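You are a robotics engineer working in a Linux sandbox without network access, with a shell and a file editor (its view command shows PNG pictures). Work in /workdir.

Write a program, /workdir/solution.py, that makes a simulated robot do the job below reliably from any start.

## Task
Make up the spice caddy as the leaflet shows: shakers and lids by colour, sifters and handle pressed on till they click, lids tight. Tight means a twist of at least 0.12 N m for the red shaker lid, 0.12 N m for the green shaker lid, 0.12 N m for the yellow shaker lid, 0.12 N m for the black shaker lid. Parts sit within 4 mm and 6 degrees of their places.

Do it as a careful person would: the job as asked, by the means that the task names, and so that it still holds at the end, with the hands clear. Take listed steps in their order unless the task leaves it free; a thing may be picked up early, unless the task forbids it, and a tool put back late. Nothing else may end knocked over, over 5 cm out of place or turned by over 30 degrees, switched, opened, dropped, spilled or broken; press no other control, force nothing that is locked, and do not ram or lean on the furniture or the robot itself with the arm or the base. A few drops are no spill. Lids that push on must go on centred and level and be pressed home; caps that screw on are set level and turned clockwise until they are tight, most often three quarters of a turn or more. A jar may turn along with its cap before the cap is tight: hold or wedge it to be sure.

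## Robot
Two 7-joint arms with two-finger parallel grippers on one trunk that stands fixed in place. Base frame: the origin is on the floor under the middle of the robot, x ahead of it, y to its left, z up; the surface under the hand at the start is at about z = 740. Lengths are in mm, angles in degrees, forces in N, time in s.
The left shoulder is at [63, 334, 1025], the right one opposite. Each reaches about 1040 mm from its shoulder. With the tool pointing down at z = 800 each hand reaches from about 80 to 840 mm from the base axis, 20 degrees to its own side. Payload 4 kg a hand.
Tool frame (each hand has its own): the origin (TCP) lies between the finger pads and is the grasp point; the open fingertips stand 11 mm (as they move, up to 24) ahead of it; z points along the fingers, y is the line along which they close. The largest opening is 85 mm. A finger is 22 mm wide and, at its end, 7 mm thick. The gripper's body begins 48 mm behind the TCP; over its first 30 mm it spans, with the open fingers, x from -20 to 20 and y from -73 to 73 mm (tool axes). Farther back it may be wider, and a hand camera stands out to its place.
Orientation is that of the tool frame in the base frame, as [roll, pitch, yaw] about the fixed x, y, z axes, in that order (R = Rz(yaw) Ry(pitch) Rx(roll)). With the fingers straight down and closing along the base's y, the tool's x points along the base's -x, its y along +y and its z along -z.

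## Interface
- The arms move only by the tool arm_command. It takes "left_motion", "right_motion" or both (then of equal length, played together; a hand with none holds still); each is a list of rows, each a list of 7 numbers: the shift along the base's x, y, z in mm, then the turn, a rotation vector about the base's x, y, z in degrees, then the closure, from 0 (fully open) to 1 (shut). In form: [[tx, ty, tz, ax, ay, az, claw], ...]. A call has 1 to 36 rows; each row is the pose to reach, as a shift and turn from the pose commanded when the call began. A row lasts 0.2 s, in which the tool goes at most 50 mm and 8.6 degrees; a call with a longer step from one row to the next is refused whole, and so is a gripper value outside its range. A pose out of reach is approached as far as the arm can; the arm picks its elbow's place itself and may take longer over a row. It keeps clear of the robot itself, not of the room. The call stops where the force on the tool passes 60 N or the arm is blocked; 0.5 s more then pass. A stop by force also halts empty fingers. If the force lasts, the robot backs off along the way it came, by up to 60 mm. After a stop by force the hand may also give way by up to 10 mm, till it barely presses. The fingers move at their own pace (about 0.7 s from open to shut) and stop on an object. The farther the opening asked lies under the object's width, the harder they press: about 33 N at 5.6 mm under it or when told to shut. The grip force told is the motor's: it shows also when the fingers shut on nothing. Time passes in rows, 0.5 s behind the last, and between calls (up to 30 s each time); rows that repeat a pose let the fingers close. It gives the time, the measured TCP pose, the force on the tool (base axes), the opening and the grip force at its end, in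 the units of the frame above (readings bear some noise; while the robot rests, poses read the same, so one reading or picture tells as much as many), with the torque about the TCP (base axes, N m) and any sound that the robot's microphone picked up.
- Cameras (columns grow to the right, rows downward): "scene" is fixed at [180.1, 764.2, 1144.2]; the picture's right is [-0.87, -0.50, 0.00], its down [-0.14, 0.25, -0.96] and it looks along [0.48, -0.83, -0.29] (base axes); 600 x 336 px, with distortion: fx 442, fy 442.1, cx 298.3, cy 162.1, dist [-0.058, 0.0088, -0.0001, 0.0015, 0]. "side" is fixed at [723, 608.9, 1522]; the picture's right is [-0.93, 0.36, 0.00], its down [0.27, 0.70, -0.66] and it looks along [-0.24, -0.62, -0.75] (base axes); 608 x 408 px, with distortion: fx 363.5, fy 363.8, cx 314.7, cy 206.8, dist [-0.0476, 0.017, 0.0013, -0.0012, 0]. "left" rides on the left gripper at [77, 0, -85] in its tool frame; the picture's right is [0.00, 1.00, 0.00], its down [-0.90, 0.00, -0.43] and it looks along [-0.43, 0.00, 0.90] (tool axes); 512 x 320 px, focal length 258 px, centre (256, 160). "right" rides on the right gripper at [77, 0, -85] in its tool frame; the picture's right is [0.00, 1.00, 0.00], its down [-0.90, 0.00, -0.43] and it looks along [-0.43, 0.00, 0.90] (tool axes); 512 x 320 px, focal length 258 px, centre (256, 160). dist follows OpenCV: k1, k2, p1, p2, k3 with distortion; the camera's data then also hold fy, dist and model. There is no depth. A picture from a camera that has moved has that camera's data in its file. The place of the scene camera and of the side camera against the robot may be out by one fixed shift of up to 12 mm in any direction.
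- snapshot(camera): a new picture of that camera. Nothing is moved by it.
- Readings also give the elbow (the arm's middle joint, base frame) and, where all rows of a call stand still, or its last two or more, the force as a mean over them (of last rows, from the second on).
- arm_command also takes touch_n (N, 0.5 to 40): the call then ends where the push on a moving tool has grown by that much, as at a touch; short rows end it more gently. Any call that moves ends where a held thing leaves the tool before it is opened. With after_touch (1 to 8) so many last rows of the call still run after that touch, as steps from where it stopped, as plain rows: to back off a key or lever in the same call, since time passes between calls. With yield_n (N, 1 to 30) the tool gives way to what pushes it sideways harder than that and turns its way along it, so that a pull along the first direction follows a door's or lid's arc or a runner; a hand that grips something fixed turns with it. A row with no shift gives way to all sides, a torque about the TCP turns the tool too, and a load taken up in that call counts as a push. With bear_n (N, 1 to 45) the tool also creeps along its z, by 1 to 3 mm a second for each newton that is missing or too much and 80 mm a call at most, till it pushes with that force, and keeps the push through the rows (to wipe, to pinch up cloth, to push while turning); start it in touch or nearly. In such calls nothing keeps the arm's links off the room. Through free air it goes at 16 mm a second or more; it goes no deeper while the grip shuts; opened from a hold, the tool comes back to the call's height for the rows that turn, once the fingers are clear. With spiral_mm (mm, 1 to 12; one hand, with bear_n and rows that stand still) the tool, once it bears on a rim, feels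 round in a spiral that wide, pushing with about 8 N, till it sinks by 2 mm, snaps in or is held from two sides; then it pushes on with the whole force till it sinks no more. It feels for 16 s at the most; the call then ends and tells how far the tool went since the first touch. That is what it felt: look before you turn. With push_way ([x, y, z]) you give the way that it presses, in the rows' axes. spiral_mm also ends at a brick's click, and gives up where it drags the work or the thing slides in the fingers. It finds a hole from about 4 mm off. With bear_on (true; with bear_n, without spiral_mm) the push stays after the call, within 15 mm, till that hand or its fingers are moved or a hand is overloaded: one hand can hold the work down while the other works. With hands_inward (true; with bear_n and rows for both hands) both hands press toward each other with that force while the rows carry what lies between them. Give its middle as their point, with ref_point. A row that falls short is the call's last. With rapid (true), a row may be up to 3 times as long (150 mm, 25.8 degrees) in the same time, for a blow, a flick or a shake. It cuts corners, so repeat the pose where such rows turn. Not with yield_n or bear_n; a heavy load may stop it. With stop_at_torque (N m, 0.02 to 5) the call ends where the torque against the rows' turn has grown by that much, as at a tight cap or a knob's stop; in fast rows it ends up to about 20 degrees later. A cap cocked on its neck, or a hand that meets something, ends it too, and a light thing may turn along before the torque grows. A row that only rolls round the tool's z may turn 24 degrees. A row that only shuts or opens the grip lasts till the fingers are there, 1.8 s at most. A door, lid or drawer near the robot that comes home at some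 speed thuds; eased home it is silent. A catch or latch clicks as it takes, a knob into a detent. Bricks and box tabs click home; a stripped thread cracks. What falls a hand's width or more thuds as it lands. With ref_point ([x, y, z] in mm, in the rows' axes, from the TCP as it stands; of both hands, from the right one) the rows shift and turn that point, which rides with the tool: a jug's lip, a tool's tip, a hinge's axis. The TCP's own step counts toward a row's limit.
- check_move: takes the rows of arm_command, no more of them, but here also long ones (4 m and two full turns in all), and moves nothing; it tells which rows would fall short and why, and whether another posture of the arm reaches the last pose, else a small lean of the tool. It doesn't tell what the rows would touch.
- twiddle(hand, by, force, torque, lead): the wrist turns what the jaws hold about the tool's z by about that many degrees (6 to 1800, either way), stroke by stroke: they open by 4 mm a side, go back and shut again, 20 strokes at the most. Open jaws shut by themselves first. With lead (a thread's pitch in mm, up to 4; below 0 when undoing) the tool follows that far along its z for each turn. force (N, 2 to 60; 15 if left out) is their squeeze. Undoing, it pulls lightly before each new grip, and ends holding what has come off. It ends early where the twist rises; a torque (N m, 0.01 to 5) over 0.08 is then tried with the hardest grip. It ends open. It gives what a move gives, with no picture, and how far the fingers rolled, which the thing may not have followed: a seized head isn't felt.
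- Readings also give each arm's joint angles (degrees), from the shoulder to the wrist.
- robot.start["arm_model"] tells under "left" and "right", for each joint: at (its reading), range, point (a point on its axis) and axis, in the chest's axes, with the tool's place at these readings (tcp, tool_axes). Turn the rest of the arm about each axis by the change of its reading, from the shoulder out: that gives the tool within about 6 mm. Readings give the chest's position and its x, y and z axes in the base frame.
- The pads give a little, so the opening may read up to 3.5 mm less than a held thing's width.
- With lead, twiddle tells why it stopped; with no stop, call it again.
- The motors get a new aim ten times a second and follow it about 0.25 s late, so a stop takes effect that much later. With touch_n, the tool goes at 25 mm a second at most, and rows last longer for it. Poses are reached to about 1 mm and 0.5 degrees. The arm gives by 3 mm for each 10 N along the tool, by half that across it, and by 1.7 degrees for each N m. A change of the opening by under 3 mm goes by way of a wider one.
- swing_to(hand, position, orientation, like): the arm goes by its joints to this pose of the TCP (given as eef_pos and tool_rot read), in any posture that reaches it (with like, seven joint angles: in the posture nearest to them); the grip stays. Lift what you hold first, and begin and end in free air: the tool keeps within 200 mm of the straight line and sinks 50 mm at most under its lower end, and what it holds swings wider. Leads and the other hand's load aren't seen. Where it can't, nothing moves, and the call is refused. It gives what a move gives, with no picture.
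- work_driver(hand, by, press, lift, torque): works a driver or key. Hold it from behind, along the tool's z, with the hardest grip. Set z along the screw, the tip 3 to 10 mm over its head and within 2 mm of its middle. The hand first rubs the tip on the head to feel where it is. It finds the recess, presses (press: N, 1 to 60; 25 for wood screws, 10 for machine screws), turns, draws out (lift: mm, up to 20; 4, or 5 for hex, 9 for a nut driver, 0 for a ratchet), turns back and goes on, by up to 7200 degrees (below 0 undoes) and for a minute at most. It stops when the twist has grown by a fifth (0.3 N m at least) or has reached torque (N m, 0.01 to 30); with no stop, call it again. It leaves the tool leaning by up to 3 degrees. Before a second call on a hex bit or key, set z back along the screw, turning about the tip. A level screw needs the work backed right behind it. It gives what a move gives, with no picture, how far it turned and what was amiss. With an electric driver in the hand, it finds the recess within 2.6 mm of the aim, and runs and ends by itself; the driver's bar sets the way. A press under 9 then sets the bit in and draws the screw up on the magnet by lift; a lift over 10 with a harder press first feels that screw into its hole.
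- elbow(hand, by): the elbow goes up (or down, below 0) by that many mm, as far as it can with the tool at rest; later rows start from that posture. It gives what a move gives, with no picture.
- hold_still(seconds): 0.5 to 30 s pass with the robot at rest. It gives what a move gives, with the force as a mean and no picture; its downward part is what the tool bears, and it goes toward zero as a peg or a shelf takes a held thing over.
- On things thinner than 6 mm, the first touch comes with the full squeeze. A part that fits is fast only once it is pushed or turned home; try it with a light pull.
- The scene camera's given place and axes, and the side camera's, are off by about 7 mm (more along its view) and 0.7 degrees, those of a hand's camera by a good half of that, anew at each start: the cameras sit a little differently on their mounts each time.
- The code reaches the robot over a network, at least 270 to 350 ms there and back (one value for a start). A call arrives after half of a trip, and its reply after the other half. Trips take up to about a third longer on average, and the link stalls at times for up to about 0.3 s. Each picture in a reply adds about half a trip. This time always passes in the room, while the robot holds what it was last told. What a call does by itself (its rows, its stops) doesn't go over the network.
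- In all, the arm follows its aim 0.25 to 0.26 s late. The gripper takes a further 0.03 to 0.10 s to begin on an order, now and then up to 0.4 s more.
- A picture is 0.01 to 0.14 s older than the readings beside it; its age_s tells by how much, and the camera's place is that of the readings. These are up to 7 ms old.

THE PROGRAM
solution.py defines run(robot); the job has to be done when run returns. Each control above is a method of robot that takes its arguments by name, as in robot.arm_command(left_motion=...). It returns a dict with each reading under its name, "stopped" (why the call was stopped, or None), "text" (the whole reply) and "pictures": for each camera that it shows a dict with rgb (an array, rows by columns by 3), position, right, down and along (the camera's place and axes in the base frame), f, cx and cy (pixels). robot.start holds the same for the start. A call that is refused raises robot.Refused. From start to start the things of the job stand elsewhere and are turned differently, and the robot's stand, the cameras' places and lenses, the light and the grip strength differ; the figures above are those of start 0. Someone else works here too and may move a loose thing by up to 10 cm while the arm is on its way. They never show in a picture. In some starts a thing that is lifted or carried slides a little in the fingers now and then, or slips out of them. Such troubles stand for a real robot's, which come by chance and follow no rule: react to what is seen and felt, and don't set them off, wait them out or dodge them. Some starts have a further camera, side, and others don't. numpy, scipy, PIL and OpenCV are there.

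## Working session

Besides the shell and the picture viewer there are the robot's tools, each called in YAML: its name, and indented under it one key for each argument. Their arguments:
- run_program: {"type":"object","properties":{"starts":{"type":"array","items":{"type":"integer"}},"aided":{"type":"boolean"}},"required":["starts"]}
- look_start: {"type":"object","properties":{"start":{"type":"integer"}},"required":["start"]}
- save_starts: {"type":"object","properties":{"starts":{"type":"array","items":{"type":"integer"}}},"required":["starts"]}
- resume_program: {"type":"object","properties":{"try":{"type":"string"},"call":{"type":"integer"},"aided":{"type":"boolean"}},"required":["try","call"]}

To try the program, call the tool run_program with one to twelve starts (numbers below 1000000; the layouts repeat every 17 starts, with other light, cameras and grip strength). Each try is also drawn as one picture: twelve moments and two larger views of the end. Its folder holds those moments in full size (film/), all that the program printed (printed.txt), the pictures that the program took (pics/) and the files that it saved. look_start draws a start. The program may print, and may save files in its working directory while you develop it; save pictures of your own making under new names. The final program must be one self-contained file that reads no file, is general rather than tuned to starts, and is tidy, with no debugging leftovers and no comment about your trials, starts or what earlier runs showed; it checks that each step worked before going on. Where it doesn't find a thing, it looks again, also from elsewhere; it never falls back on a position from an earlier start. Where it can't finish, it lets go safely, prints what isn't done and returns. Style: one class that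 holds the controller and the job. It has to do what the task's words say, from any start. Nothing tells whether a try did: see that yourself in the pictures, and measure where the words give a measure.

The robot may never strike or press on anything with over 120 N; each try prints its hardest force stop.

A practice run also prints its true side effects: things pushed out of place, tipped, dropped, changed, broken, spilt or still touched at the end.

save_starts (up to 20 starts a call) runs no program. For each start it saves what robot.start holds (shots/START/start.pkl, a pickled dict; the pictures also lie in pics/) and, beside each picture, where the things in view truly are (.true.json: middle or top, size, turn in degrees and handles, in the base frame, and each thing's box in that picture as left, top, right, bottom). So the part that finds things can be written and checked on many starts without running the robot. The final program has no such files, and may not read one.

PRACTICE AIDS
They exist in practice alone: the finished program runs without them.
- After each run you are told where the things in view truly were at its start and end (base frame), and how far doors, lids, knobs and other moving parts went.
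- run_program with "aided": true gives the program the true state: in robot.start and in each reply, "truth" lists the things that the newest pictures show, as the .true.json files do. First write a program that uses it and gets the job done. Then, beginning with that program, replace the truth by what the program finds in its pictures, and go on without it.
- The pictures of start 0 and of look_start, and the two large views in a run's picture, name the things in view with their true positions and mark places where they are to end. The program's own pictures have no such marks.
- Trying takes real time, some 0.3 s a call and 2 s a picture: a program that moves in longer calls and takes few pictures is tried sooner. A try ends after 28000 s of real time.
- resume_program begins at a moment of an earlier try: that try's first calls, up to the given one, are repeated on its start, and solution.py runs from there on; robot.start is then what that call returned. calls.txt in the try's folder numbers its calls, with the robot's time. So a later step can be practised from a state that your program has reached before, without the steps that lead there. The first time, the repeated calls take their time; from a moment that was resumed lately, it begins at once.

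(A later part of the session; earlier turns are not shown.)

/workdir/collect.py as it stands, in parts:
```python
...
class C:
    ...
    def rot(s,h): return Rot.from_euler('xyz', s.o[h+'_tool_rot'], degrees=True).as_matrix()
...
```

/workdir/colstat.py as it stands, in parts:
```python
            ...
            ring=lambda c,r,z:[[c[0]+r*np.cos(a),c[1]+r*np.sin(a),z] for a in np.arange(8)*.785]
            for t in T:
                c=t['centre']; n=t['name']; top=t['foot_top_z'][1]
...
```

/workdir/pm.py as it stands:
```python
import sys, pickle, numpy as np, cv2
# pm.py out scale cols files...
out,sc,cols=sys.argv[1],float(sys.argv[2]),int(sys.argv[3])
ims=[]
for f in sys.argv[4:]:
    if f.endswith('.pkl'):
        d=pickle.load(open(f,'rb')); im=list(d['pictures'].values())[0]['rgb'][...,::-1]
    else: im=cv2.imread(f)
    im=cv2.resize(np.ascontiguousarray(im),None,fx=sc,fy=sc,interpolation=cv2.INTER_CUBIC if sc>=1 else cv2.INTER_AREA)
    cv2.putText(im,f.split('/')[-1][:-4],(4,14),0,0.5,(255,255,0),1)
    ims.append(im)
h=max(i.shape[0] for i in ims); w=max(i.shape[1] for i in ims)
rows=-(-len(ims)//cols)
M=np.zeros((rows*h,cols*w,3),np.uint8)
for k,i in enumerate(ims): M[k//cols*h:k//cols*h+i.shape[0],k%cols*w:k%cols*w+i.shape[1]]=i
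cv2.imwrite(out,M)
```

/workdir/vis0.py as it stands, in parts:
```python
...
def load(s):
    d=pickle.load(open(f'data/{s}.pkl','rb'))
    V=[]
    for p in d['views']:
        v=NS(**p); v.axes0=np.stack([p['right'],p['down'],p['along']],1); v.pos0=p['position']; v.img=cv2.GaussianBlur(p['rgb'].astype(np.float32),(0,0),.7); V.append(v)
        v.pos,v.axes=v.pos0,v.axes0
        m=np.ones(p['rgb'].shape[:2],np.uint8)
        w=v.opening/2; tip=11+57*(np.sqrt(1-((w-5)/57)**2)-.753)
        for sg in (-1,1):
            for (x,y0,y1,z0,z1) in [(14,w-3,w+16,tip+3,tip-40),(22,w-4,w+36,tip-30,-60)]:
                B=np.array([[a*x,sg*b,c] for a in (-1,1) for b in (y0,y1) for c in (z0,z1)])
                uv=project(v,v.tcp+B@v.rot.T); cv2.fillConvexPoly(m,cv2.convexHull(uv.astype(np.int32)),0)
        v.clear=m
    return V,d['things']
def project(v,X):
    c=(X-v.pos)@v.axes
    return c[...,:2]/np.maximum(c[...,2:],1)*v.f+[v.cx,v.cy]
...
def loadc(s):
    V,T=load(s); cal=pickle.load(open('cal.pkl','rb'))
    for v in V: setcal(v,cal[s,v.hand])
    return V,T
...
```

View /workdir/v/a.png

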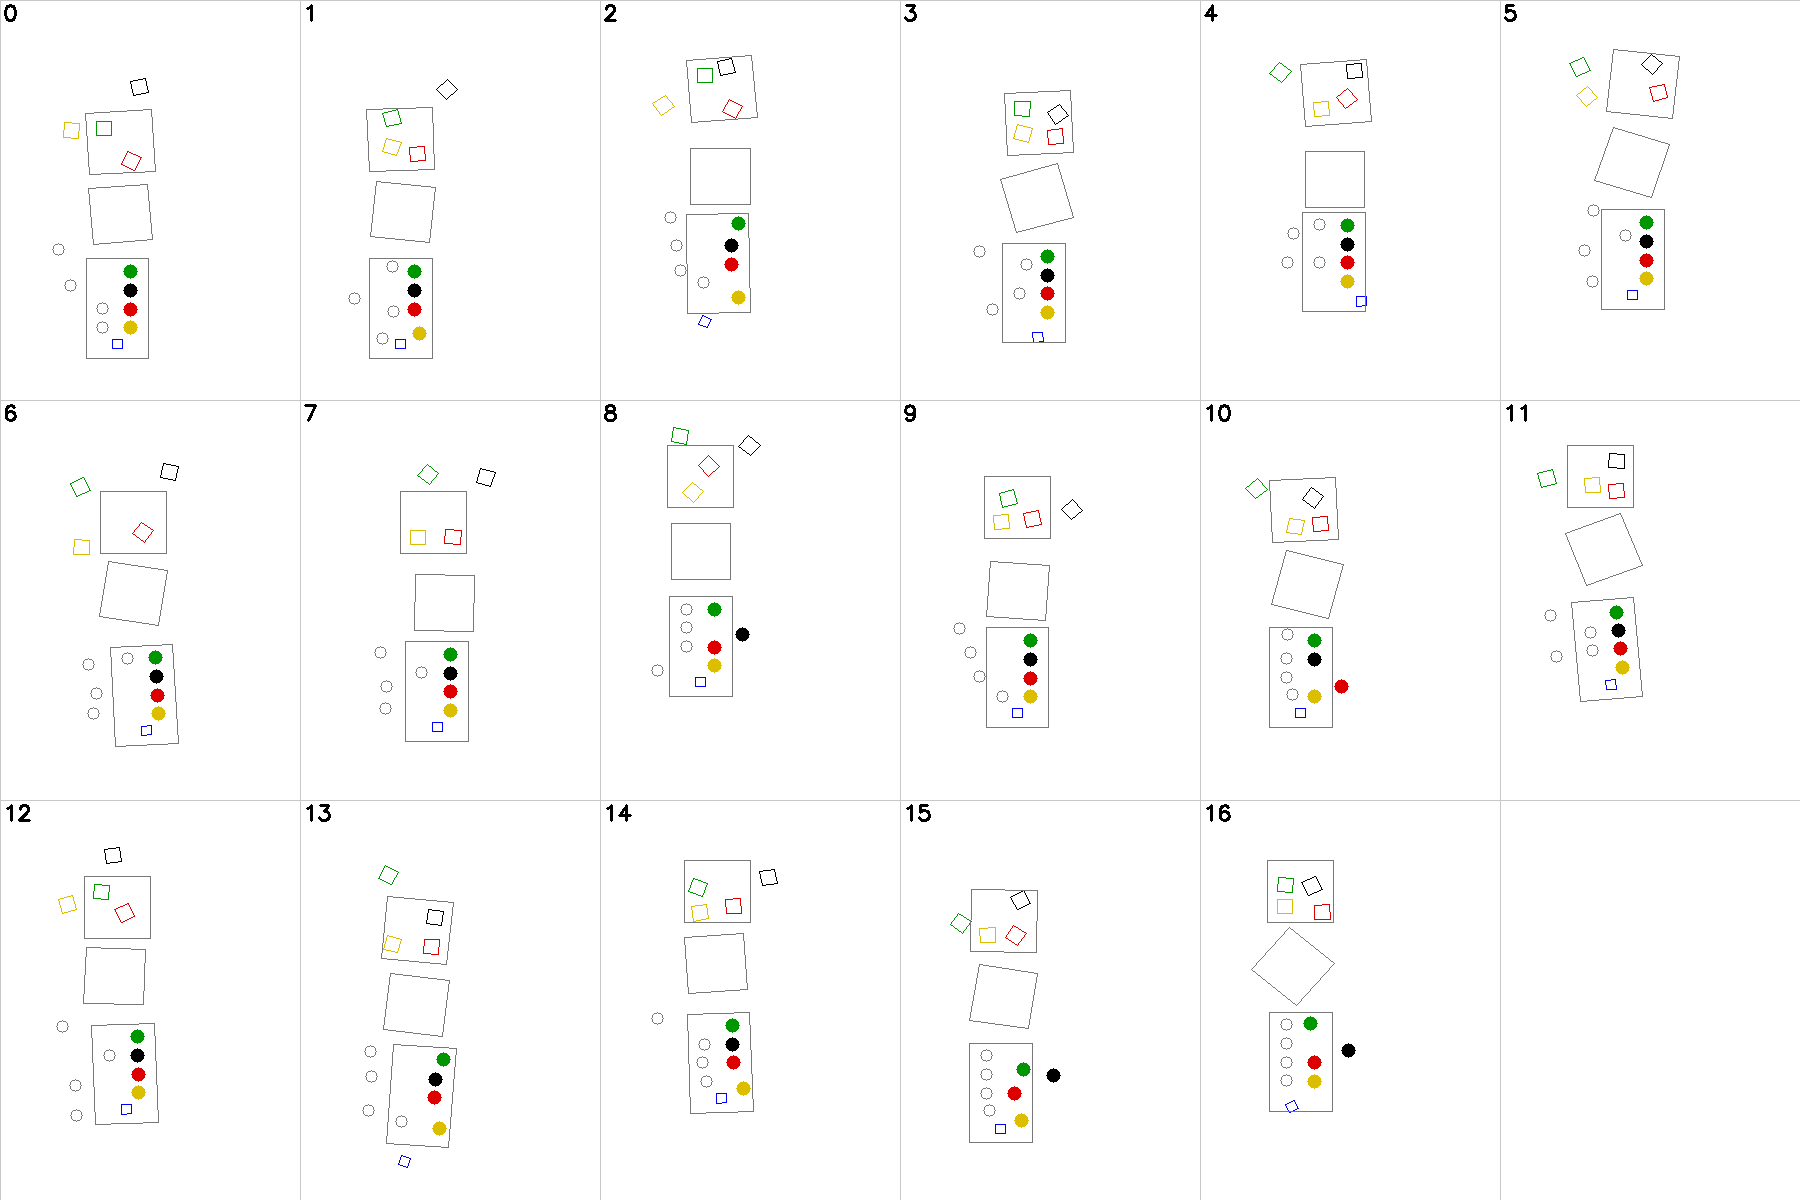

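```bash
cd /workdir && sed -i "s/            for t in T:/            for t in [t for t in T if 'size' in t]:/; s/print(s,h,ref.round(2),.*if s<20 else 0/pass/" colstat.py && python3 colstat.py
```

```text
black shaker lid       65 [-0.21 -0.18 -0.16 -0.15 -0.13] [-0.4  -0.38 -0.36 -0.32 -0.31] [-1.28 -1.18 -0.96 -0.81 -0.61]
caddy                  126 [0.05 0.09 0.13 0.16 0.18] [-0.16 -0.09 -0.    0.06  0.1 ] [-0.69 -0.55 -0.29 -0.15 -0.01]
garlic shaker label    66 [-0.    0.02  0.06  0.09  0.17] [0.32 0.55 0.7  0.9  1.01] [-1.08 -0.95 -0.66 -0.3  -0.04]
garlic shaker top      68 [-0.16 -0.13 -0.12 -0.1  -0.09] [-0.18 -0.06 -0.05 -0.03 -0.01] [-0.42 -0.3  -0.11  0.06  0.29]
green shaker lid       81 [-0.83 -0.8  -0.77 -0.7  -0.57] [0.11 0.22 0.3  0.33 0.35] [-0.81 -0.76 -0.57 -0.41 -0.33]
handle                 27 [0.07 0.1  0.15 0.17 0.19] [-0.09 -0.01  0.06  0.1   0.11] [-1.19 -0.79 -0.57 -0.41 -0.32]
mark black             118 [-0.21 -0.2  -0.17 -0.15 -0.13] [-0.4  -0.38 -0.36 -0.34 -0.31] [-1.3  -1.13 -0.93 -0.48 -0.18]
mark green             123 [-0.77 -0.74 -0.67 -0.58 -0.5 ] [-0.06  0.03  0.15  0.28  0.32] [-0.93 -0.72 -0.35 -0.18 -0.08]
mark red               117 [0.44 0.53 0.74 0.93 0.98] [-0.36 -0.33 -0.27 -0.17 -0.13] [-0.98 -0.7  -0.36 -0.12  0.03]
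mark yellow            121 [-0.04 -0.03 -0.01  0.01  0.02] [0.36 0.49 0.75 0.84 0.88] [-0.46 -0.24 -0.03  0.16  0.32]
oregano shaker label   48 [-0.69 -0.62 -0.52 -0.4  -0.34] [0.05 0.16 0.27 0.37 0.46] [-1.55 -1.33 -1.06 -0.76 -0.34]
oregano shaker top     54 [-0.26 -0.25 -0.24 -0.22 -0.21] [-0.04  0.    0.04  0.07  0.1 ] [-0.79 -0.75 -0.62 -0.45 -0.38]
paprika shaker label   75 [0.42 0.73 0.88 0.98 1.07] [-0.19 -0.17 -0.13 -0.06  0.  ] [-1.49 -1.23 -1.01 -0.77 -0.6 ]
paprika shaker top     65 [0.21 0.24 0.36 0.47 0.56] [-0.2  -0.17 -0.12 -0.04  0.05] [-1.03 -0.9  -0.73 -0.53 -0.44]
pepper shaker label    57 [-0.17 -0.14 -0.1  -0.07 -0.01] [-0.35 -0.3  -0.24 -0.2  -0.17] [-1.91 -1.67 -1.3  -1.06 -0.72]
pepper shaker top      52 [-0.15 -0.14 -0.11 -0.07 -0.05] [-0.25 -0.23 -0.2  -0.15 -0.08] [-1.12 -1.01 -0.89 -0.72 -0.45]
red shaker lid         72 [0.63 0.81 0.95 1.04 1.08] [-0.33 -0.26 -0.19 -0.14 -0.11] [-1.02 -0.87 -0.56 -0.38 -0.25]
ref                    26 [0.17 0.19 0.22 0.25 0.27] [0.26 0.31 0.36 0.39 0.41] [4.44 4.54 4.66 4.83 4.9 ]
tray                   49 [-0.22 -0.21 -0.17 -0.14 -0.12] [-0.4  -0.37 -0.31 -0.27 -0.24] [-0.22 -0.14  0.06  0.61  0.88]
white sifter           267 [-0.22 -0.19 -0.18 -0.17 -0.16] [-0.34 -0.33 -0.31 -0.28 -0.26] [0.29 0.4  0.55 0.66 0.74]
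yellow shaker lid      82 [-0.04 -0.02 -0.    0.02  0.03] [0.45 0.71 0.84 0.89 0.95] [-0.46 -0.32 -0.1   0.03  0.12]
```

```bash
cd /workdir && cat > crop.py <<'EOF'
from vis0 import *
import sys
ims=[]
for s in (17,19,22,26,30,33):
    V,T=loadc(s)
    for v in V:
        if v.tag.endswith('shaker'):
            t=[t for t in T if t['name']==v.tag][0]; uv=project(v,np.array(t['centre'])+[0,0,8])
            im=cv2.getRectSubPix(v.rgb,(130,130),tuple(map(float,uv))); im=cv2.resize(im,None,fx=2.3,fy=2.3,interpolation=cv2.INTER_CUBIC)
            ims.append((255*(im/255.)**.7).astype(np.uint8)[...,::-1])
M=np.concatenate([np.concatenate(ims[i::4],1) for i in range(4)],0); cv2.imwrite('v/a.png',M)
EOF
python3 crop.py
```

```text
(no output)
```

View /workdir/v/a.png

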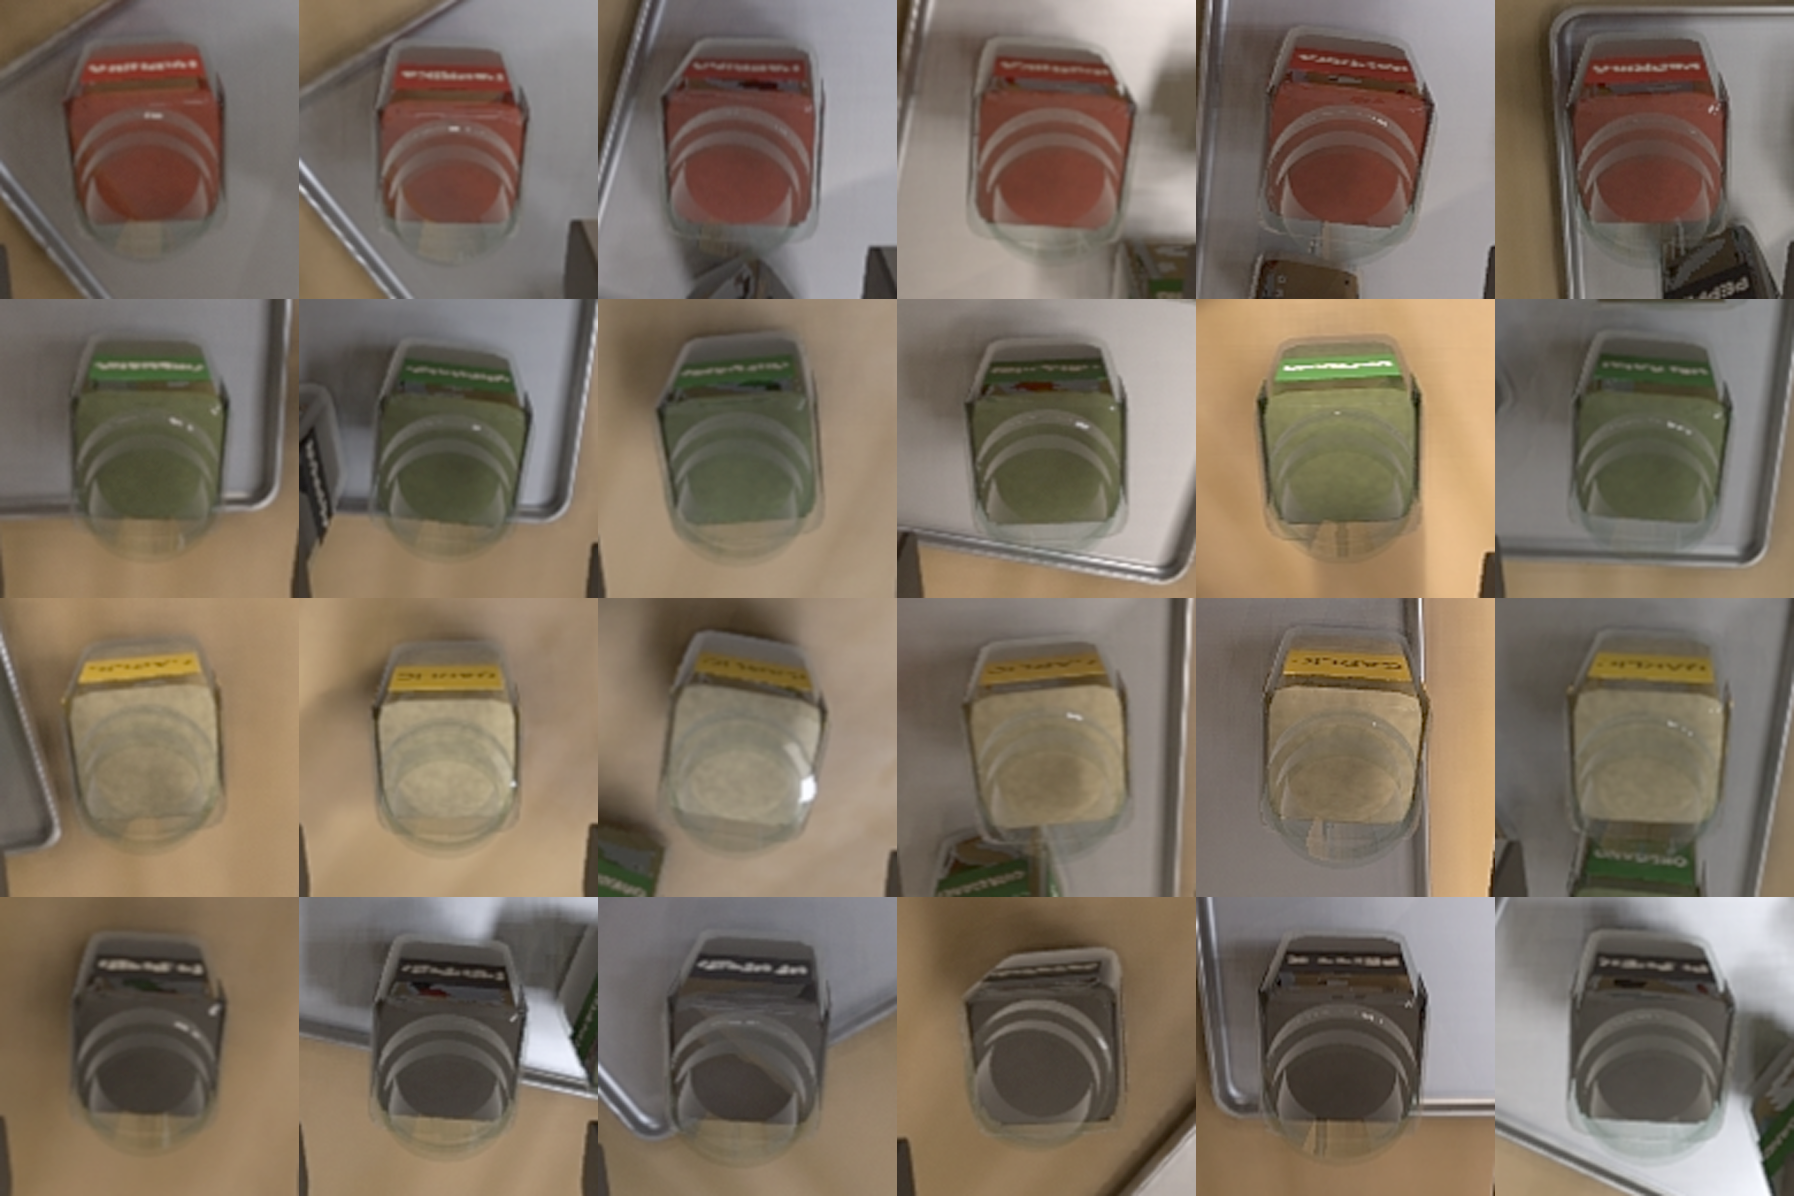

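```bash
cd /workdir && ls runs/005_start15/ runs | head -80
```

```text
runs:
002_start2
003_start10
004_start15
005_start15
006_start17
006_start21
006_start24
007_start18
007_start19
007_start20
007_start22
007_start25
007_start26
007_start28
007_start30
007_start32
007_start33

runs/005_start15/:
calls.txt
film
film.png
g0.pkl
g1.pkl
g2.pkl
garlic.pkl
garlic_done.pkl
garlic_held.pkl
garlic_over.pkl
green_done.pkl
green_held.pkl
green_over.pkl
handle_done.pkl
handle_held.pkl
handle_over.pkl
oregano.pkl
oregano_done.pkl
oregano_held.pkl
oregano_over.pkl
pics
printed.txt
sifter0_done.pkl
sifter0_held.pkl
sifter0_over.pkl
sifter1_done.pkl
sifter1_held.pkl
sifter1_over.pkl
solution.py
```

```bash
cd /workdir && r=runs/005_start15; python3 pm.py v/a.png 1.1 3 $r/garlic_held.pkl $r/garlic_over.pkl $r/oregano_done.pkl $r/sifter0_held.pkl $r/sifter0_over.pkl $r/sifter0_done.pkl $r/green_held.pkl $r/green_over.pkl $r/green_done.pkl $r/handle_held.pkl $r/handle_over.pkl $r/handle_done.pkl
```

```text
(no output)
```

View /workdir/v/a.png

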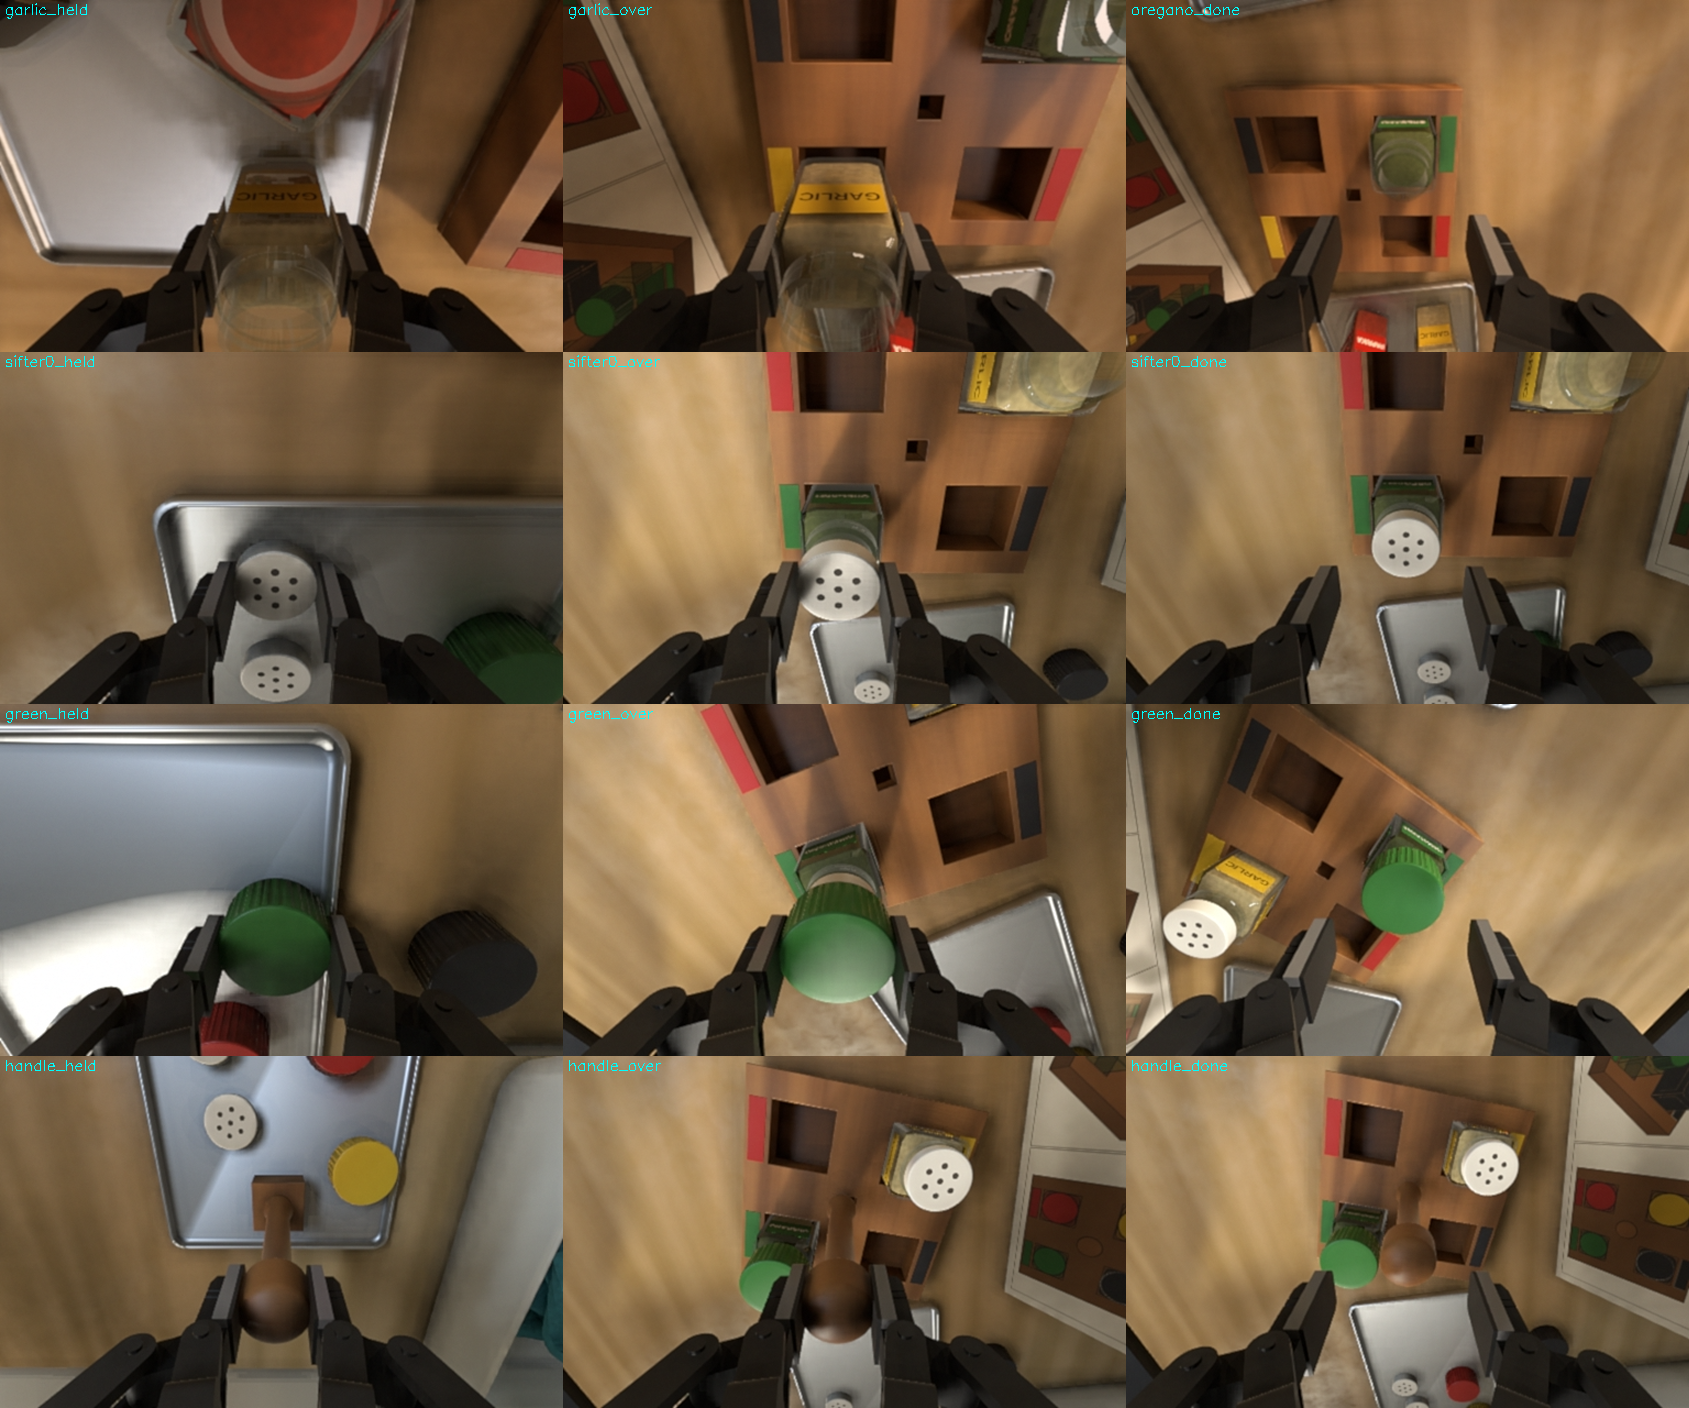

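```bash
mkdir -p /workdir/src && cd /workdir/src && cat > a_head.py <<'EOF'
"""Makes up the spice caddy: shakers, sifters, lids, then the handle.

Lengths are in mm, angles in degrees, forces in N. Everything is found with the
two hand cameras, which are first calibrated against the caddy's top face.
"""
from types import SimpleNamespace as Record

import cv2
import numpy as np
from scipy import ndimage
from scipy.spatial.transform import Rotation

X, Y, UP = np.eye(3)
TABLE = 740.0
TRAY_FLOOR, TRAY_RIM = 4.0, 12.0
CADDY_HALF, CADDY_HEIGHT, POCKET_DEPTH = 90.0, 34.0, 26.0
POCKETS = {"red": (-46, 46), "green": (-46, -46), "yellow": (46, 46), "black": (46, -46)}
TRAY_HALVES = {"long": (95, 160), "square": (100, 100)}
HEIGHT = {"shaker": 88.0, "sifter": 11.0, "lid": 25.0, "handle": 145.0}
RADIUS = {"shaker": 23.0, "sifter": 19.0, "lid": 23.5, "handle": 15.0}

# Turned parts, as (radius, height over the foot).
PROFILE = {
    "sifter": np.array([(19, 0), (19, 11)], float),
    "lid": np.array([(23.4, 0), (23.4, 25)], float),
    "handle": np.array([(5.8, 0), (5.8, 21.9), (11, 22), (11, 28), (8, 35), (8, 106), (12, 114),
                        (15, 123), (14.5, 131), (12, 139), (6, 144), (0, 145)], float),
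}

# Colours as (log red/green, log green/blue, log brightness) over the table's: mean and spread.
SHADES = {
    "table": ((0, 0, -0.1), (0.06, 0.11, 0.7)),
    "wood": ((0.14, 0.02, -0.5), (0.05, 0.12, 0.4)),
    "steel": ((-0.17, -0.32, 0.2), (0.07, 0.09, 0.9)),
    "white": ((-0.18, -0.31, 0.55), (0.06, 0.08, 0.3)),
    "red": ((0.85, -0.22, -0.6), (0.3, 0.15, 0.6)),
    "green": ((-0.68, 0.22, -0.65), (0.2, 0.2, 0.6)),
    "yellow": ((0.02, 0.75, -0.3), (0.1, 0.25, 0.6)),
    "black": ((-0.15, -0.34, -1.1), (0.08, 0.1, 0.45)),
    "red spice": ((0.45, -0.13, -0.75), (0.2, 0.12, 0.4)),
    "green spice": ((-0.25, 0.04, -0.62), (0.07, 0.1, 0.35)),
    "yellow spice": ((-0.12, -0.05, -0.1), (0.045, 0.09, 0.35)),
    "black spice": ((-0.11, -0.21, -0.95), (0.06, 0.08, 0.3)),
}

# The plan of the table that searches and free-room maps are laid out on.
CELL = 2.0
PLAN = np.stack(np.meshgrid(np.arange(250, 1000, CELL), np.arange(-760, 760, CELL), indexing="ij"), -1)
EOF
cat > b_geo.py <<'EOF'


# ---------------------------------------------------------------- geometry

def unit(v):
    v = np.asarray(v, float)
    return v / np.maximum(np.linalg.norm(v, axis=-1, keepdims=True), 1e-9)


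def spin(rotvec):
    return Rotation.from_rotvec(rotvec, degrees=True).as_matrix()


def rotvec(rot):
    return Rotation.from_matrix(rot).as_rotvec(degrees=True)


def heading(v):
    return np.degrees(np.arctan2(v[1], v[0]))


def wrap(angle, period=360.0):
    return (angle + period / 2) % period - period / 2


def swing(a, b):
    """The shortest turn that takes direction a to direction b, as a rotation vector."""
    axis = np.cross(a, b)
    return unit(axis) * np.degrees(np.arctan2(np.linalg.norm(axis), np.dot(a, b)))


def lattice(*axes):
    return np.stack(np.meshgrid(*axes, indexing="ij"), -1).reshape(-1, len(axes)).astype(float)


def circle(radius, z, n, centre=(0, 0)):
    """Points and tangents of a level circle."""
    a = np.arange(n) * 2 * np.pi / n
    out = np.stack([np.cos(a), np.sin(a), 0 * a], 1)
    return out * radius + [*centre, z], np.cross(UP, out)


def rectangle(half_x, half_y, z, n, centre=(0, 0), share=0.88):
    """Points and tangents of a level rectangle, without its corners."""
    t, one = ((np.arange(n) + 0.5) / n * 2 - 1) * share, np.ones(n)
    sides = np.concatenate([np.stack(s, 1) for s in ((t, -one), (one, t), (-t, one), (-one, -t))])
    points = np.c_[sides * (half_x, half_y) + centre, np.full(4 * n, z)]
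    return points, np.repeat([X, Y, -X, -Y], n, 0)


def joined(parts):
    return tuple(np.concatenate(column) for column in zip(*parts))


def thing(kind, colour, pos, rot=np.eye(3)):
    """A thing's frame lies in the middle of its foot, with z along its height."""
    return Record(kind=kind, colour=colour, pos=np.array(pos, float), rot=rot, support=0.0)


def placed(item, points):
    return item.pos + np.asarray(points, float) @ item.rot.T


def moved(item, pos, rot):
    return Record(**{**vars(item), "pos": pos, "rot": rot})


def hull(item):
    """Points that enclose a thing."""
    if item.kind == "shaker":
        return placed(item, lattice((-23, 23), (-23, 23), (0, HEIGHT["shaker"])))
    if item.kind == "caddy":
        return placed(item, lattice((-CADDY_HALF, CADDY_HALF), (-CADDY_HALF, CADDY_HALF), (0, CADDY_HEIGHT)))
    return placed(item, np.concatenate([circle(r, z, 12)[0] for r, z in PROFILE[item.kind]]))
EOF
cat > c_vis.py <<'EOF'


# ---------------------------------------------------------------- outlines

def caddy_outline():
    parts = [rectangle(89.8, 89.8, CADDY_HEIGHT, 16), rectangle(6.2, 6.2, CADDY_HEIGHT, 3)]
    for x, y in POCKETS.values():
        parts.append(rectangle(24.2, 24.2, CADDY_HEIGHT, 8, (x, y)))
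        parts.append(rectangle(6.55, 24.05, CADDY_HEIGHT, 6, (np.sign(x) * 80.6, y)))
    return joined(parts)


def shaker_outline(eye):
    """The top of the spice, and the label and foot of each face that the eye sees."""
    parts = [rectangle(SH.spice, SH.spice, SH.level, 9, share=0.75)]
    for quarter in range(4):
        face = spin(UP * 90 * quarter)
        if unit(eye - face @ (23, 0, 45)) @ face[:, 0] > 0.2:
            points, tangents = rectangle(SH.tall, SH.wide, SH.out, 6)
            upright = face @ spin(Y * 90)
            parts.append((points @ upright.T + UP * SH.mid, tangents @ upright.T))
    return joined(parts)


def turned_outline(kind, eye):
    """The silhouette and the sharp rims of a turned part, as far as the eye sees them."""
    radii, heights = PROFILE[kind].T
    length = np.r_[0, np.cumsum(np.hypot(np.diff(radii), np.diff(heights)))]
    along = np.arange(1.5, length[-1], 2.5)
    r, z = np.interp(along, length, radii), np.interp(along, length, heights)
    outward, upward = unit(np.c_[np.gradient(z), -np.gradient(r)]).T
    grazing = (outward * r + upward * (z - eye[2])) / np.maximum(outward * np.hypot(*eye[:2]), 1e-6)
    seen = abs(grazing) < 1
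    parts = []
    for side in (-1, 1):
        a = np.radians(heading(eye)) + side * np.arccos(grazing[seen])
        out = np.c_[np.cos(a), np.sin(a), 0 * a]
        points = out * r[seen, None] + UP * z[seen, None]
        normals = out * outward[seen, None] + UP * upward[seen, None]
        parts.append((points, unit(np.cross(normals, points - eye))))
    rims = (0, 2) if kind == "handle" else (0, -1)
    parts += [circle(radii[i], heights[i], int(2 * radii[i])) for i in rims]
    points, tangents = joined(parts)
    rays = points[:, None] + unit(eye - points)[:, None] * np.arange(2, 130, 2.0)[:, None]
    inside = np.hypot(rays[..., 0], rays[..., 1]) < np.interp(rays[..., 2], heights, radii, 0, 0) - 0.4
    free = ~inside.any(1)
    return points[free], tangents[free]


def outline(item, eye):
    """Edge points and their tangents in the thing's own frame; eye is given in that frame too."""
    if item.kind == "caddy":
        return caddy_outline()
    if item.kind == "tray":
        return rectangle(*TRAY_HALVES[item.colour], TRAY_RIM, 20)
    if item.kind == "shaker":
        return shaker_outline(eye)
    return turned_outline(item.kind, eye)


# ---------------------------------------------------------------- pictures

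def project(view, points):
    local = (points - view.pos) @ view.axes
    return local[..., :2] / np.maximum(local[..., 2:], 1) * view.f + view.centre


def sample(image, pixels, how=cv2.INTER_LINEAR):
    pixels = np.atleast_2d(pixels[..., 0]).astype(np.float32), np.atleast_2d(pixels[..., 1]).astype(np.float32)
    return cv2.remap(image, *pixels, how)


def blot(mask, view, points):
    if ((points - view.pos) @ view.axes[:, 2]).min() > 5:
        cv2.fillConvexPoly(mask, cv2.convexHull(project(view, points).round().astype(np.int32)), 0)


def corrected(view, mount):
    """The view with its camera shifted and turned on its mount."""
    pos, axes = view.given
    return Record(**{**vars(view), "pos": pos + axes @ mount[:3], "axes": axes @ spin(mount[3:])})


def tip_lead(opening):
    """How far the fingertips stand ahead of the TCP."""
    return 10.6 + 57 * (np.sqrt(1 - ((opening / 2 - 5) / 57) ** 2) - 0.753)


def make_view(picture, hand, tcp, tool, opening, mount):
    image = cv2.GaussianBlur(picture["rgb"].astype(np.float32), (0, 0), 0.7)
    log = np.log(image + 6)
    view = corrected(Record(
        hand=hand, image=image, f=picture["f"], centre=np.array([picture["cx"], picture["cy"]]),
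        tones=np.dstack([log[..., 0] - log[..., 1], log[..., 1] - log[..., 2], log.mean(2)]),
        given=(np.array(picture["position"]), np.stack([picture[k] for k in ("right", "down", "along")], 1)),
        clear=np.ones(image.shape[:2], np.uint8)), mount)
    half, tip = opening / 2, tip_lead(opening)
    for side in (-1, 1):
        for x, y, z in ((14, (half - 2, half + 16), (tip + 3, tip - 40)), (22, (half - 2, half + 36), (tip - 30, -45))):
            blot(view.clear, view, tcp + lattice((-x, x), np.multiply(y, side), z) @ tool.T)
    return view


def plan_points(z, window=np.s_[:, :]):
    return np.dstack([PLAN[window], np.full(PLAN[window].shape[:2], z)])


def table_tone(views):
    """The table's colour as a camera shows it: the commonest warm tone under it."""
    points = plan_points(TABLE, np.s_[60:260:3, 100:-100:3])
    tones = np.concatenate([sample(v.tones, project(v, points))[sample(v.clear, project(v, points), 0) > 0]
                            for v in views])
    warm = tones[tones[:, 1] > np.percentile(tones[:, 1], 60) - 0.1]
    return np.median(warm, 0).astype(np.float32)


def likeness(view, shade):
    """How well each pixel matches a shade, from 0 to 1; "spot" is for small dark holes."""
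    if shade == "spot":
        dips = cv2.morphologyEx(view.tones[..., 2], cv2.MORPH_BLACKHAT, np.ones((9, 9), np.uint8))
        return np.clip(dips * 3, 0, 1)
    mean, spread = np.float32(SHADES[shade])
    return np.exp(-0.5 * (((view.tones - mean) / spread) ** 2).sum(2))


def plan_layers(views, shade, z, window=np.s_[:, :]):
    """Each view's likeness laid on the level plane at z, and how well that view sees each cell."""
    points = plan_points(z, window)
    layers, weights = [], []
    for view in views:
        pixels = project(view, points)
        layers.append(sample(likeness(view, shade), pixels))
        ray = points - view.pos
        weights.append(sample(view.clear, pixels, cv2.INTER_NEAREST) * (ray[..., 2] ** 2 / (ray ** 2).sum(2)) ** 2)
    return np.array(layers), np.array(weights)


def pattern(kind, colour):
    """A thing's look from above, as (shade, height, points, weight), and the turns worth trying."""
    def disc(*radii):
        return np.concatenate([circle(r, 0, int(r) + 4)[0] for r in radii])

    def patch(xs, ys):
        return lattice(xs, ys, [0])

    if kind == "caddy":
        marks = [(c, CADDY_HEIGHT, patch(np.sign(x) * np.array([78, 83]), y + np.arange(-18, 19, 6)), 0.2)
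                 for c, (x, y) in POCKETS.items()]
        ribs = [("wood", CADDY_HEIGHT, patch(np.arange(-80, 81, 10), (-15, 15)), 0.2)]
        return marks + ribs, range(0, 360, 5)
    if kind == "tray":
        half = np.array(TRAY_HALVES[colour])
        inner, outer = rectangle(*half - 6, 0, 20)[0], rectangle(*half + 6, 0, 20)[0]
        return [("steel", 10, inner, 1), ("steel", 10, outer, -1)], range(0, 180, 3)
    if kind == "shaker":
        spice = colour + " spice"
        return [(spice, 62, disc(4, 10, 15), 0.8), (spice, 62, disc(40), -0.5), (colour, 47, disc(22, 25), 0.7),
                (colour, 47, disc(48), -0.7)], [0]
    if kind == "sifter":
        return [("white", 13, disc(5, 15, 16), 0.4), ("spot", 13, disc(1, 9, 10, 11), 1.5),
                ("spot", 13, disc(15), -1)], [0]
    if kind == "lid":
        return [(colour, 27, disc(5, 12, 19), 1), (colour, 27, disc(34), -0.8)], [0]
    if kind == "handle":
        return [("wood", z, disc(*radii), weight) for z in (50, 90, 130)
                for radii, weight in (((2, 5), 0.33), ((26,), -0.33))], [0]
    shaft = np.arange(-45, 66, 5)
    return [("wood", 18, patch(shaft, (-4, 0, 4)), 1), ("wood", 18, patch(shaft, (-19, 19)), -1)], range(0, 360, 6)


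def candidates(views, kind, colour, count, window=np.s_[:, :]):
    """The best matches of a thing's pattern on the plan, as (score, xy, yaw)."""
    parts, yaws = pattern(kind, colour)
    maps = {}
    for shade, z in {part[:2] for part in parts}:
        layers, weights = plan_layers(views, shade, TABLE + z, window)
        maps[shade, z] = np.float32((layers * weights).sum(0) / (weights.sum(0) + 0.02))
    scores = []
    for yaw in yaws:
        total = 0
        for shade, z, points, weight in parts:
            cells = np.round((points @ spin(UP * yaw).T)[:, :2] / CELL).astype(int)
            reach = abs(cells).max()
            kernel = np.zeros((2 * reach + 1,) * 2, np.float32)
            np.add.at(kernel, tuple((cells + reach).T), weight / len(cells))
            total = total + cv2.filter2D(maps[shade, z], -1, kernel, borderType=cv2.BORDER_CONSTANT)
        scores.append(total)
    best, which = np.max(scores, 0), np.argmax(scores, 0)
    peaks = np.argwhere(best == ndimage.maximum_filter(best, 15))
    peaks = sorted(map(tuple, peaks), key=lambda p: -best[p])[:count]
    return [(best[p], PLAN[window][p], yaws[which[p]]) for p in peaks]


def edge_offsets(view, mask, pixels, tangents, reach):
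    """Along each point's normal: how far off the picture's edge lies, and how clear it is."""
    normals = tangents[:, ::-1] * (-1, 1)
    steps = np.arange(-reach - 1.5, reach + 1.51, 0.5)
    lines = pixels[:, None] + steps[:, None] * normals[:, None]
    profile = sum(sample(view.image, lines + k * tangents[:, None]) for k in (-1, 0, 1)) / 3
    slope = np.linalg.norm(profile[:, 2:] - profile[:, :-2], axis=2) * 130 / (profile[:, 1:-1].mean(2) + 30)
    before, here, after, steps = slope[:, :-2], slope[:, 1:-1], slope[:, 2:], steps[2:-2]
    peak = (here >= after) & (here > before)
    pick = np.arange(len(lines)), np.argmax(peak * np.sqrt(here) * np.exp(-0.7 * (steps / reach) ** 2), 1)
    bend = np.minimum(before[pick] - 2 * here[pick] + after[pick], -1e-6)
    offsets = steps[pick[1]] + 0.25 * np.clip((before[pick] - after[pick]) / bend, -2, 2)
    usable = sample(mask, lines, cv2.INTER_NEAREST).min(1) > 0
    return normals, offsets, peak[pick] * np.clip((here[pick] - 2) / 8, 0, 1), usable


def fit(views, item, spread, reach, axes=np.eye(3), pivot=None, blockers=(), mount=None):
    """Lays a thing's outline on the edges in the views and returns the thing as it fits.

    The thing may shift along and turn about the given axes, each by about its spread.
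    With a mount, the camera's place on the hand is fitted as well. The result's support
    is the share of the outline that lies on an edge.
    """
    pivot = item.pos if pivot is None else pivot
    spread = np.maximum(spread if mount is None else [*spread, 8, 8, 12, 1, 1, 1], 1e-3)
    masks = [view.clear.copy() for view in views]
    for view, mask in zip(views, masks):
        for blocker in blockers:
            blot(mask, view, hull(blocker))

    def posed(x):
        turn = spin(axes @ x[3:6])
        return moved(item, pivot + turn @ (item.pos - pivot) + axes @ x[:3], turn @ item.rot)

    def traced(view, x, points):
        return project(view if mount is None else corrected(view, mount + x[6:]), placed(posed(x), points))

    x = np.zeros(len(spread))
    for width in np.geomspace(reach, 1.5, 7):
        rows = []
        for view, mask in zip(views, masks):
            now = posed(x)
            points, tangents = outline(item, (view.pos - now.pos) @ now.rot)
            pixels = traced(view, x, points)
            normals, offsets, clarity, usable = edge_offsets(
                view, mask, pixels, unit(traced(view, x, points + 0.1 * tangents) - pixels), width)
            slopes = np.stack([((traced(view, x + step, points) - pixels) * normals).sum(1) / 0.05
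                               for step in np.eye(len(x)) * 0.05], 1)
            rows.append((slopes[usable], offsets[usable], clarity[usable]))
        slopes, offsets, clarity = joined(rows)
        step = np.zeros(len(x))
        for share in (0.6, 0.3, 0.2, 0.2):
            weights = clarity / (1 + ((offsets - slopes @ step) / max(share * width, 0.35)) ** 2)
            step = np.linalg.solve(slopes.T @ (slopes * weights[:, None]) + np.diag(spread ** -2.0),
                                   slopes.T @ (weights * offsets) - x / spread ** 2)
        x = x + step
    found = posed(x)
    found.support = (clarity * (abs(offsets - slopes @ step) < 0.8)).sum() / max(len(offsets), 30)
    found.mount = None if mount is None else mount + x[6:]
    return found
EOF
cd .. && cat > dev.py <<'EOF'
import pickle, glob, sys
SH=None
for f in ('a_head','b_geo','c_vis'): exec(open(f'/workdir/src/{f}.py').read())
SH=Record(spice=20,level=60,tall=11.5,wide=18,out=23.2,mid=45)
STARTS=sorted(int(f[5:-4]) for f in glob.glob('data/*.pkl'))
CAL=pickle.load(open('cal.pkl','rb'))
COL=dict(paprika='red',oregano='green',garlic='yellow',pepper='black')
def load(s,cal=True):
    d=pickle.load(open(f'data/{s}.pkl','rb')); V=[]
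    for p in d['views']:
        v=make_view(p,p['hand'],p['tcp'],p['rot'],p['opening'],CAL[s,p['hand']] if cal else np.zeros(6)); v.tag=p['tag']; v.rgb=p['rgb']; V.append(v)
    for h in ('left','right'):
        t=table_tone([v for v in V if v.hand==h and v.tag=='survey'])
        for v in V:
            if v.hand==h: v.tones-=t
    T=[]
    for t in d['things']:
        n=t['name']; w=n.split()
        if 'size' not in t: continue
        c=np.array(t['centre']); foot=[*c[:2],t['foot_top_z'][0]]; R=spin(UP*t['yaw'])
        if w[-1]=='shaker': u=thing('shaker',COL[w[0]],foot,R)
        elif w[-1]=='lid': u=thing('lid',w[0],foot)
        elif w[-1]=='sifter': u=thing('sifter','white',foot)
        elif n=='spice caddy': u=thing('caddy',None,foot,spin(UP*(t['yaw']+90)))
        elif w[-1]=='tray': u=thing('tray','long' if w[0]=='lid' else 'square',foot,spin(UP*(t['yaw']+90)))
        elif w[-1]=='handle': u=thing('handle' if t['tilt']<30 else 'lying',None,foot); u.t=t
        else: continue
        u.name=n; T.append(u)
    return V,T
def draw(v,item,sc=3,half=70,img=None):
    P,_=outline(item,(v.pos-item.pos)@item.rot); uv=project(v,placed(item,P)); c=(uv.max(0)+uv.min(0))/2
    im=cv2.getRectSubPix(v.image.astype(np.uint8) if not hasattr(v,'rgb') else v.rgb,(2*half+1,)*2,tuple(map(float,c))); im=cv2.resize((255*(im/255.)**.7).astype(np.uint8),None,fx=sc,fy=sc,interpolation=cv2.INTER_CUBIC)[...,::-1].copy()
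    for q in uv: cv2.circle(im,tuple(((q-c+half+.5)*sc-.5).round().astype(int).tolist()),1,(255,255,0),-1)
    return im
def sheet(ims,cols,out='v/a.png'):
    while len(ims)%cols: ims.append(ims[0]*0)
    cv2.imwrite(out,np.concatenate([np.concatenate(ims[i:i+cols],1) for i in range(0,len(ims),cols)],0))
EOF
cat > t1.py <<'EOF'
from dev import *
import time,collections
S=collections.defaultdict(list)
for s in STARTS:
    V,T=load(s); sv=[v for v in V if v.tag=='survey']; t0=time.time()
    for kind,colour in sorted(set((t.kind,t.colour) for t in T),key=str):
        tr=[t for t in T if (t.kind,t.colour)==(kind,colour)]
        C=candidates(sv,kind,colour,8)
        d=[min(np.hypot(*(c[1]-t.pos[:2])) for t in tr) for c in C]
        good=[(i,c[0],e) for i,(c,e) in enumerate(zip(C,d)) if e<14]; bad=[c[0] for c,e in zip(C,d) if e>=14]
        S[kind,colour].append((max([g[0] for g in good]) if len(good)>=len(tr) else 99,min([g[1] for g in good],default=0),max(bad,default=0),max([g[2] for g in good],default=99)))
    print(s,round(time.time()-t0),end=';')
print()
for k,a in S.items():
    a=np.array(a); print(k,'rank',a[:,0].astype(int),'good',a[:,1].min().round(2),np.median(a[:,1]).round(2),'bad',a[:,2].max().round(2),'err',a[:,3].max().round(1))
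EOF
python3 t1.py
```

```text
17 9;18 9;19 10;20 10;21 10;22 9;24 10;25 10;26 10;28 9;30 11;32 9;33 10;
('caddy', None) rank [0 0 0 0 0 0 0 0 0 0 0 0 0] good 0.51 0.68 bad 0.35 err 2.2
('handle', None) rank [ 4 99  2 99  0  2  0 99] good 0.0 0.37 bad 0.6 err 99.0
('lid', 'black') rank [0 0 0 0 0 0 0 0 0 0 0 0 0] good 0.58 0.75 bad 0.53 err 7.2
('lid', 'green') rank [0 0 0 0 0 0 0 0 0 0 0 0 0] good 0.67 0.77 bad 0.45 err 8.9
('lid', 'red') rank [0 0 0 0 0 0 0 0 0 0 0 0 0] good 0.59 0.84 bad 0.52 err 9.2
('lid', 'yellow') rank [0 0 0 0 0 0 0 0 0 0 0 0 0] good 0.71 0.78 bad 0.61 err 8.0
('shaker', 'black') rank [ 0  0  0 99  0  0  0  0  0  0  1  0  0] good 0.0 0.54 bad 0.6 err 99.0
('shaker', 'green') rank [0 0 0 0 0 0 0 0 0 0 0 0 0] good 0.51 0.64 bad 0.39 err 7.2
('shaker', 'red') rank [0 0 0 0 0 0 0 0 0 0 0 0 0] good 0.49 0.61 bad 0.44 err 9.4
('shaker', 'yellow') rank [0 0 0 0 0 0 0 0 0 0 0 0 0] good 0.53 0.69 bad 0.35 err 6.3
('sifter', 'white') rank [ 4  5  4  3  3  3  3  7  3  5  3  5 99] good 0.73 0.8 bad 0.96 err 3.6
('tray', 'long') rank [0 0 0 0 0 0 0 0 0 0 0 0 0] good 0.56 0.71 bad 0.42 err 5.0
('tray', 'square') rank [1 0 0 4 2 1 1 0 0 0 1 0 0] good 0.32 0.63 bad 0.68 err 7.2
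('lying', None) rank [ 1 99  3  0  1] good 0.0 0.55 bad 0.74 err 99.0
```

```bash
cd /workdir && cat > t2.py <<'EOF'
from dev import *
ims=[]
for s in STARTS[:12]:
    V,T=load(s); sv=[v for v in V if v.tag=='survey']
    L,W=plan_layers(sv,'table',TABLE)
    P=plan_points(TABLE); I=np.array([sample(v.image,project(v,P)) for v in sv]); k=W.argmax(0)
    im=np.take_along_axis(I,k[None,...,None],0)[0][...,::-1].astype(np.uint8).copy()
    free=((L*(W>0.02)).max(0)>.25); seen=W.max(0)>.02
    im[~free&seen]=im[~free&seen]*.6+np.array([100,0,0])
    for kind,colour,c in (('handle',None,(0,0,255)),('lying',None,(0,255,255)),('sifter','white',(0,255,0)),('shaker','black',(255,0,255))):
        for sc,xy,yaw in candidates(sv,kind,colour,6 if kind=='sifter' else 3):
            q=((xy-PLAN[0,0])/CELL).astype(int)[::-1].tolist(); cv2.circle(im,q,10,c,1); cv2.putText(im,'%d'%(sc*100),(q[0]+8,q[1]),0,.45,c,1)
    cv2.putText(im,str(s),(5,20),0,.7,(255,255,255),2)
    ims.append(cv2.resize(im,None,fx=.85,fy=.85,interpolation=cv2.INTER_AREA))
sheet(ims,3)
EOF
python3 t2.py
```

```text
(no output)
```

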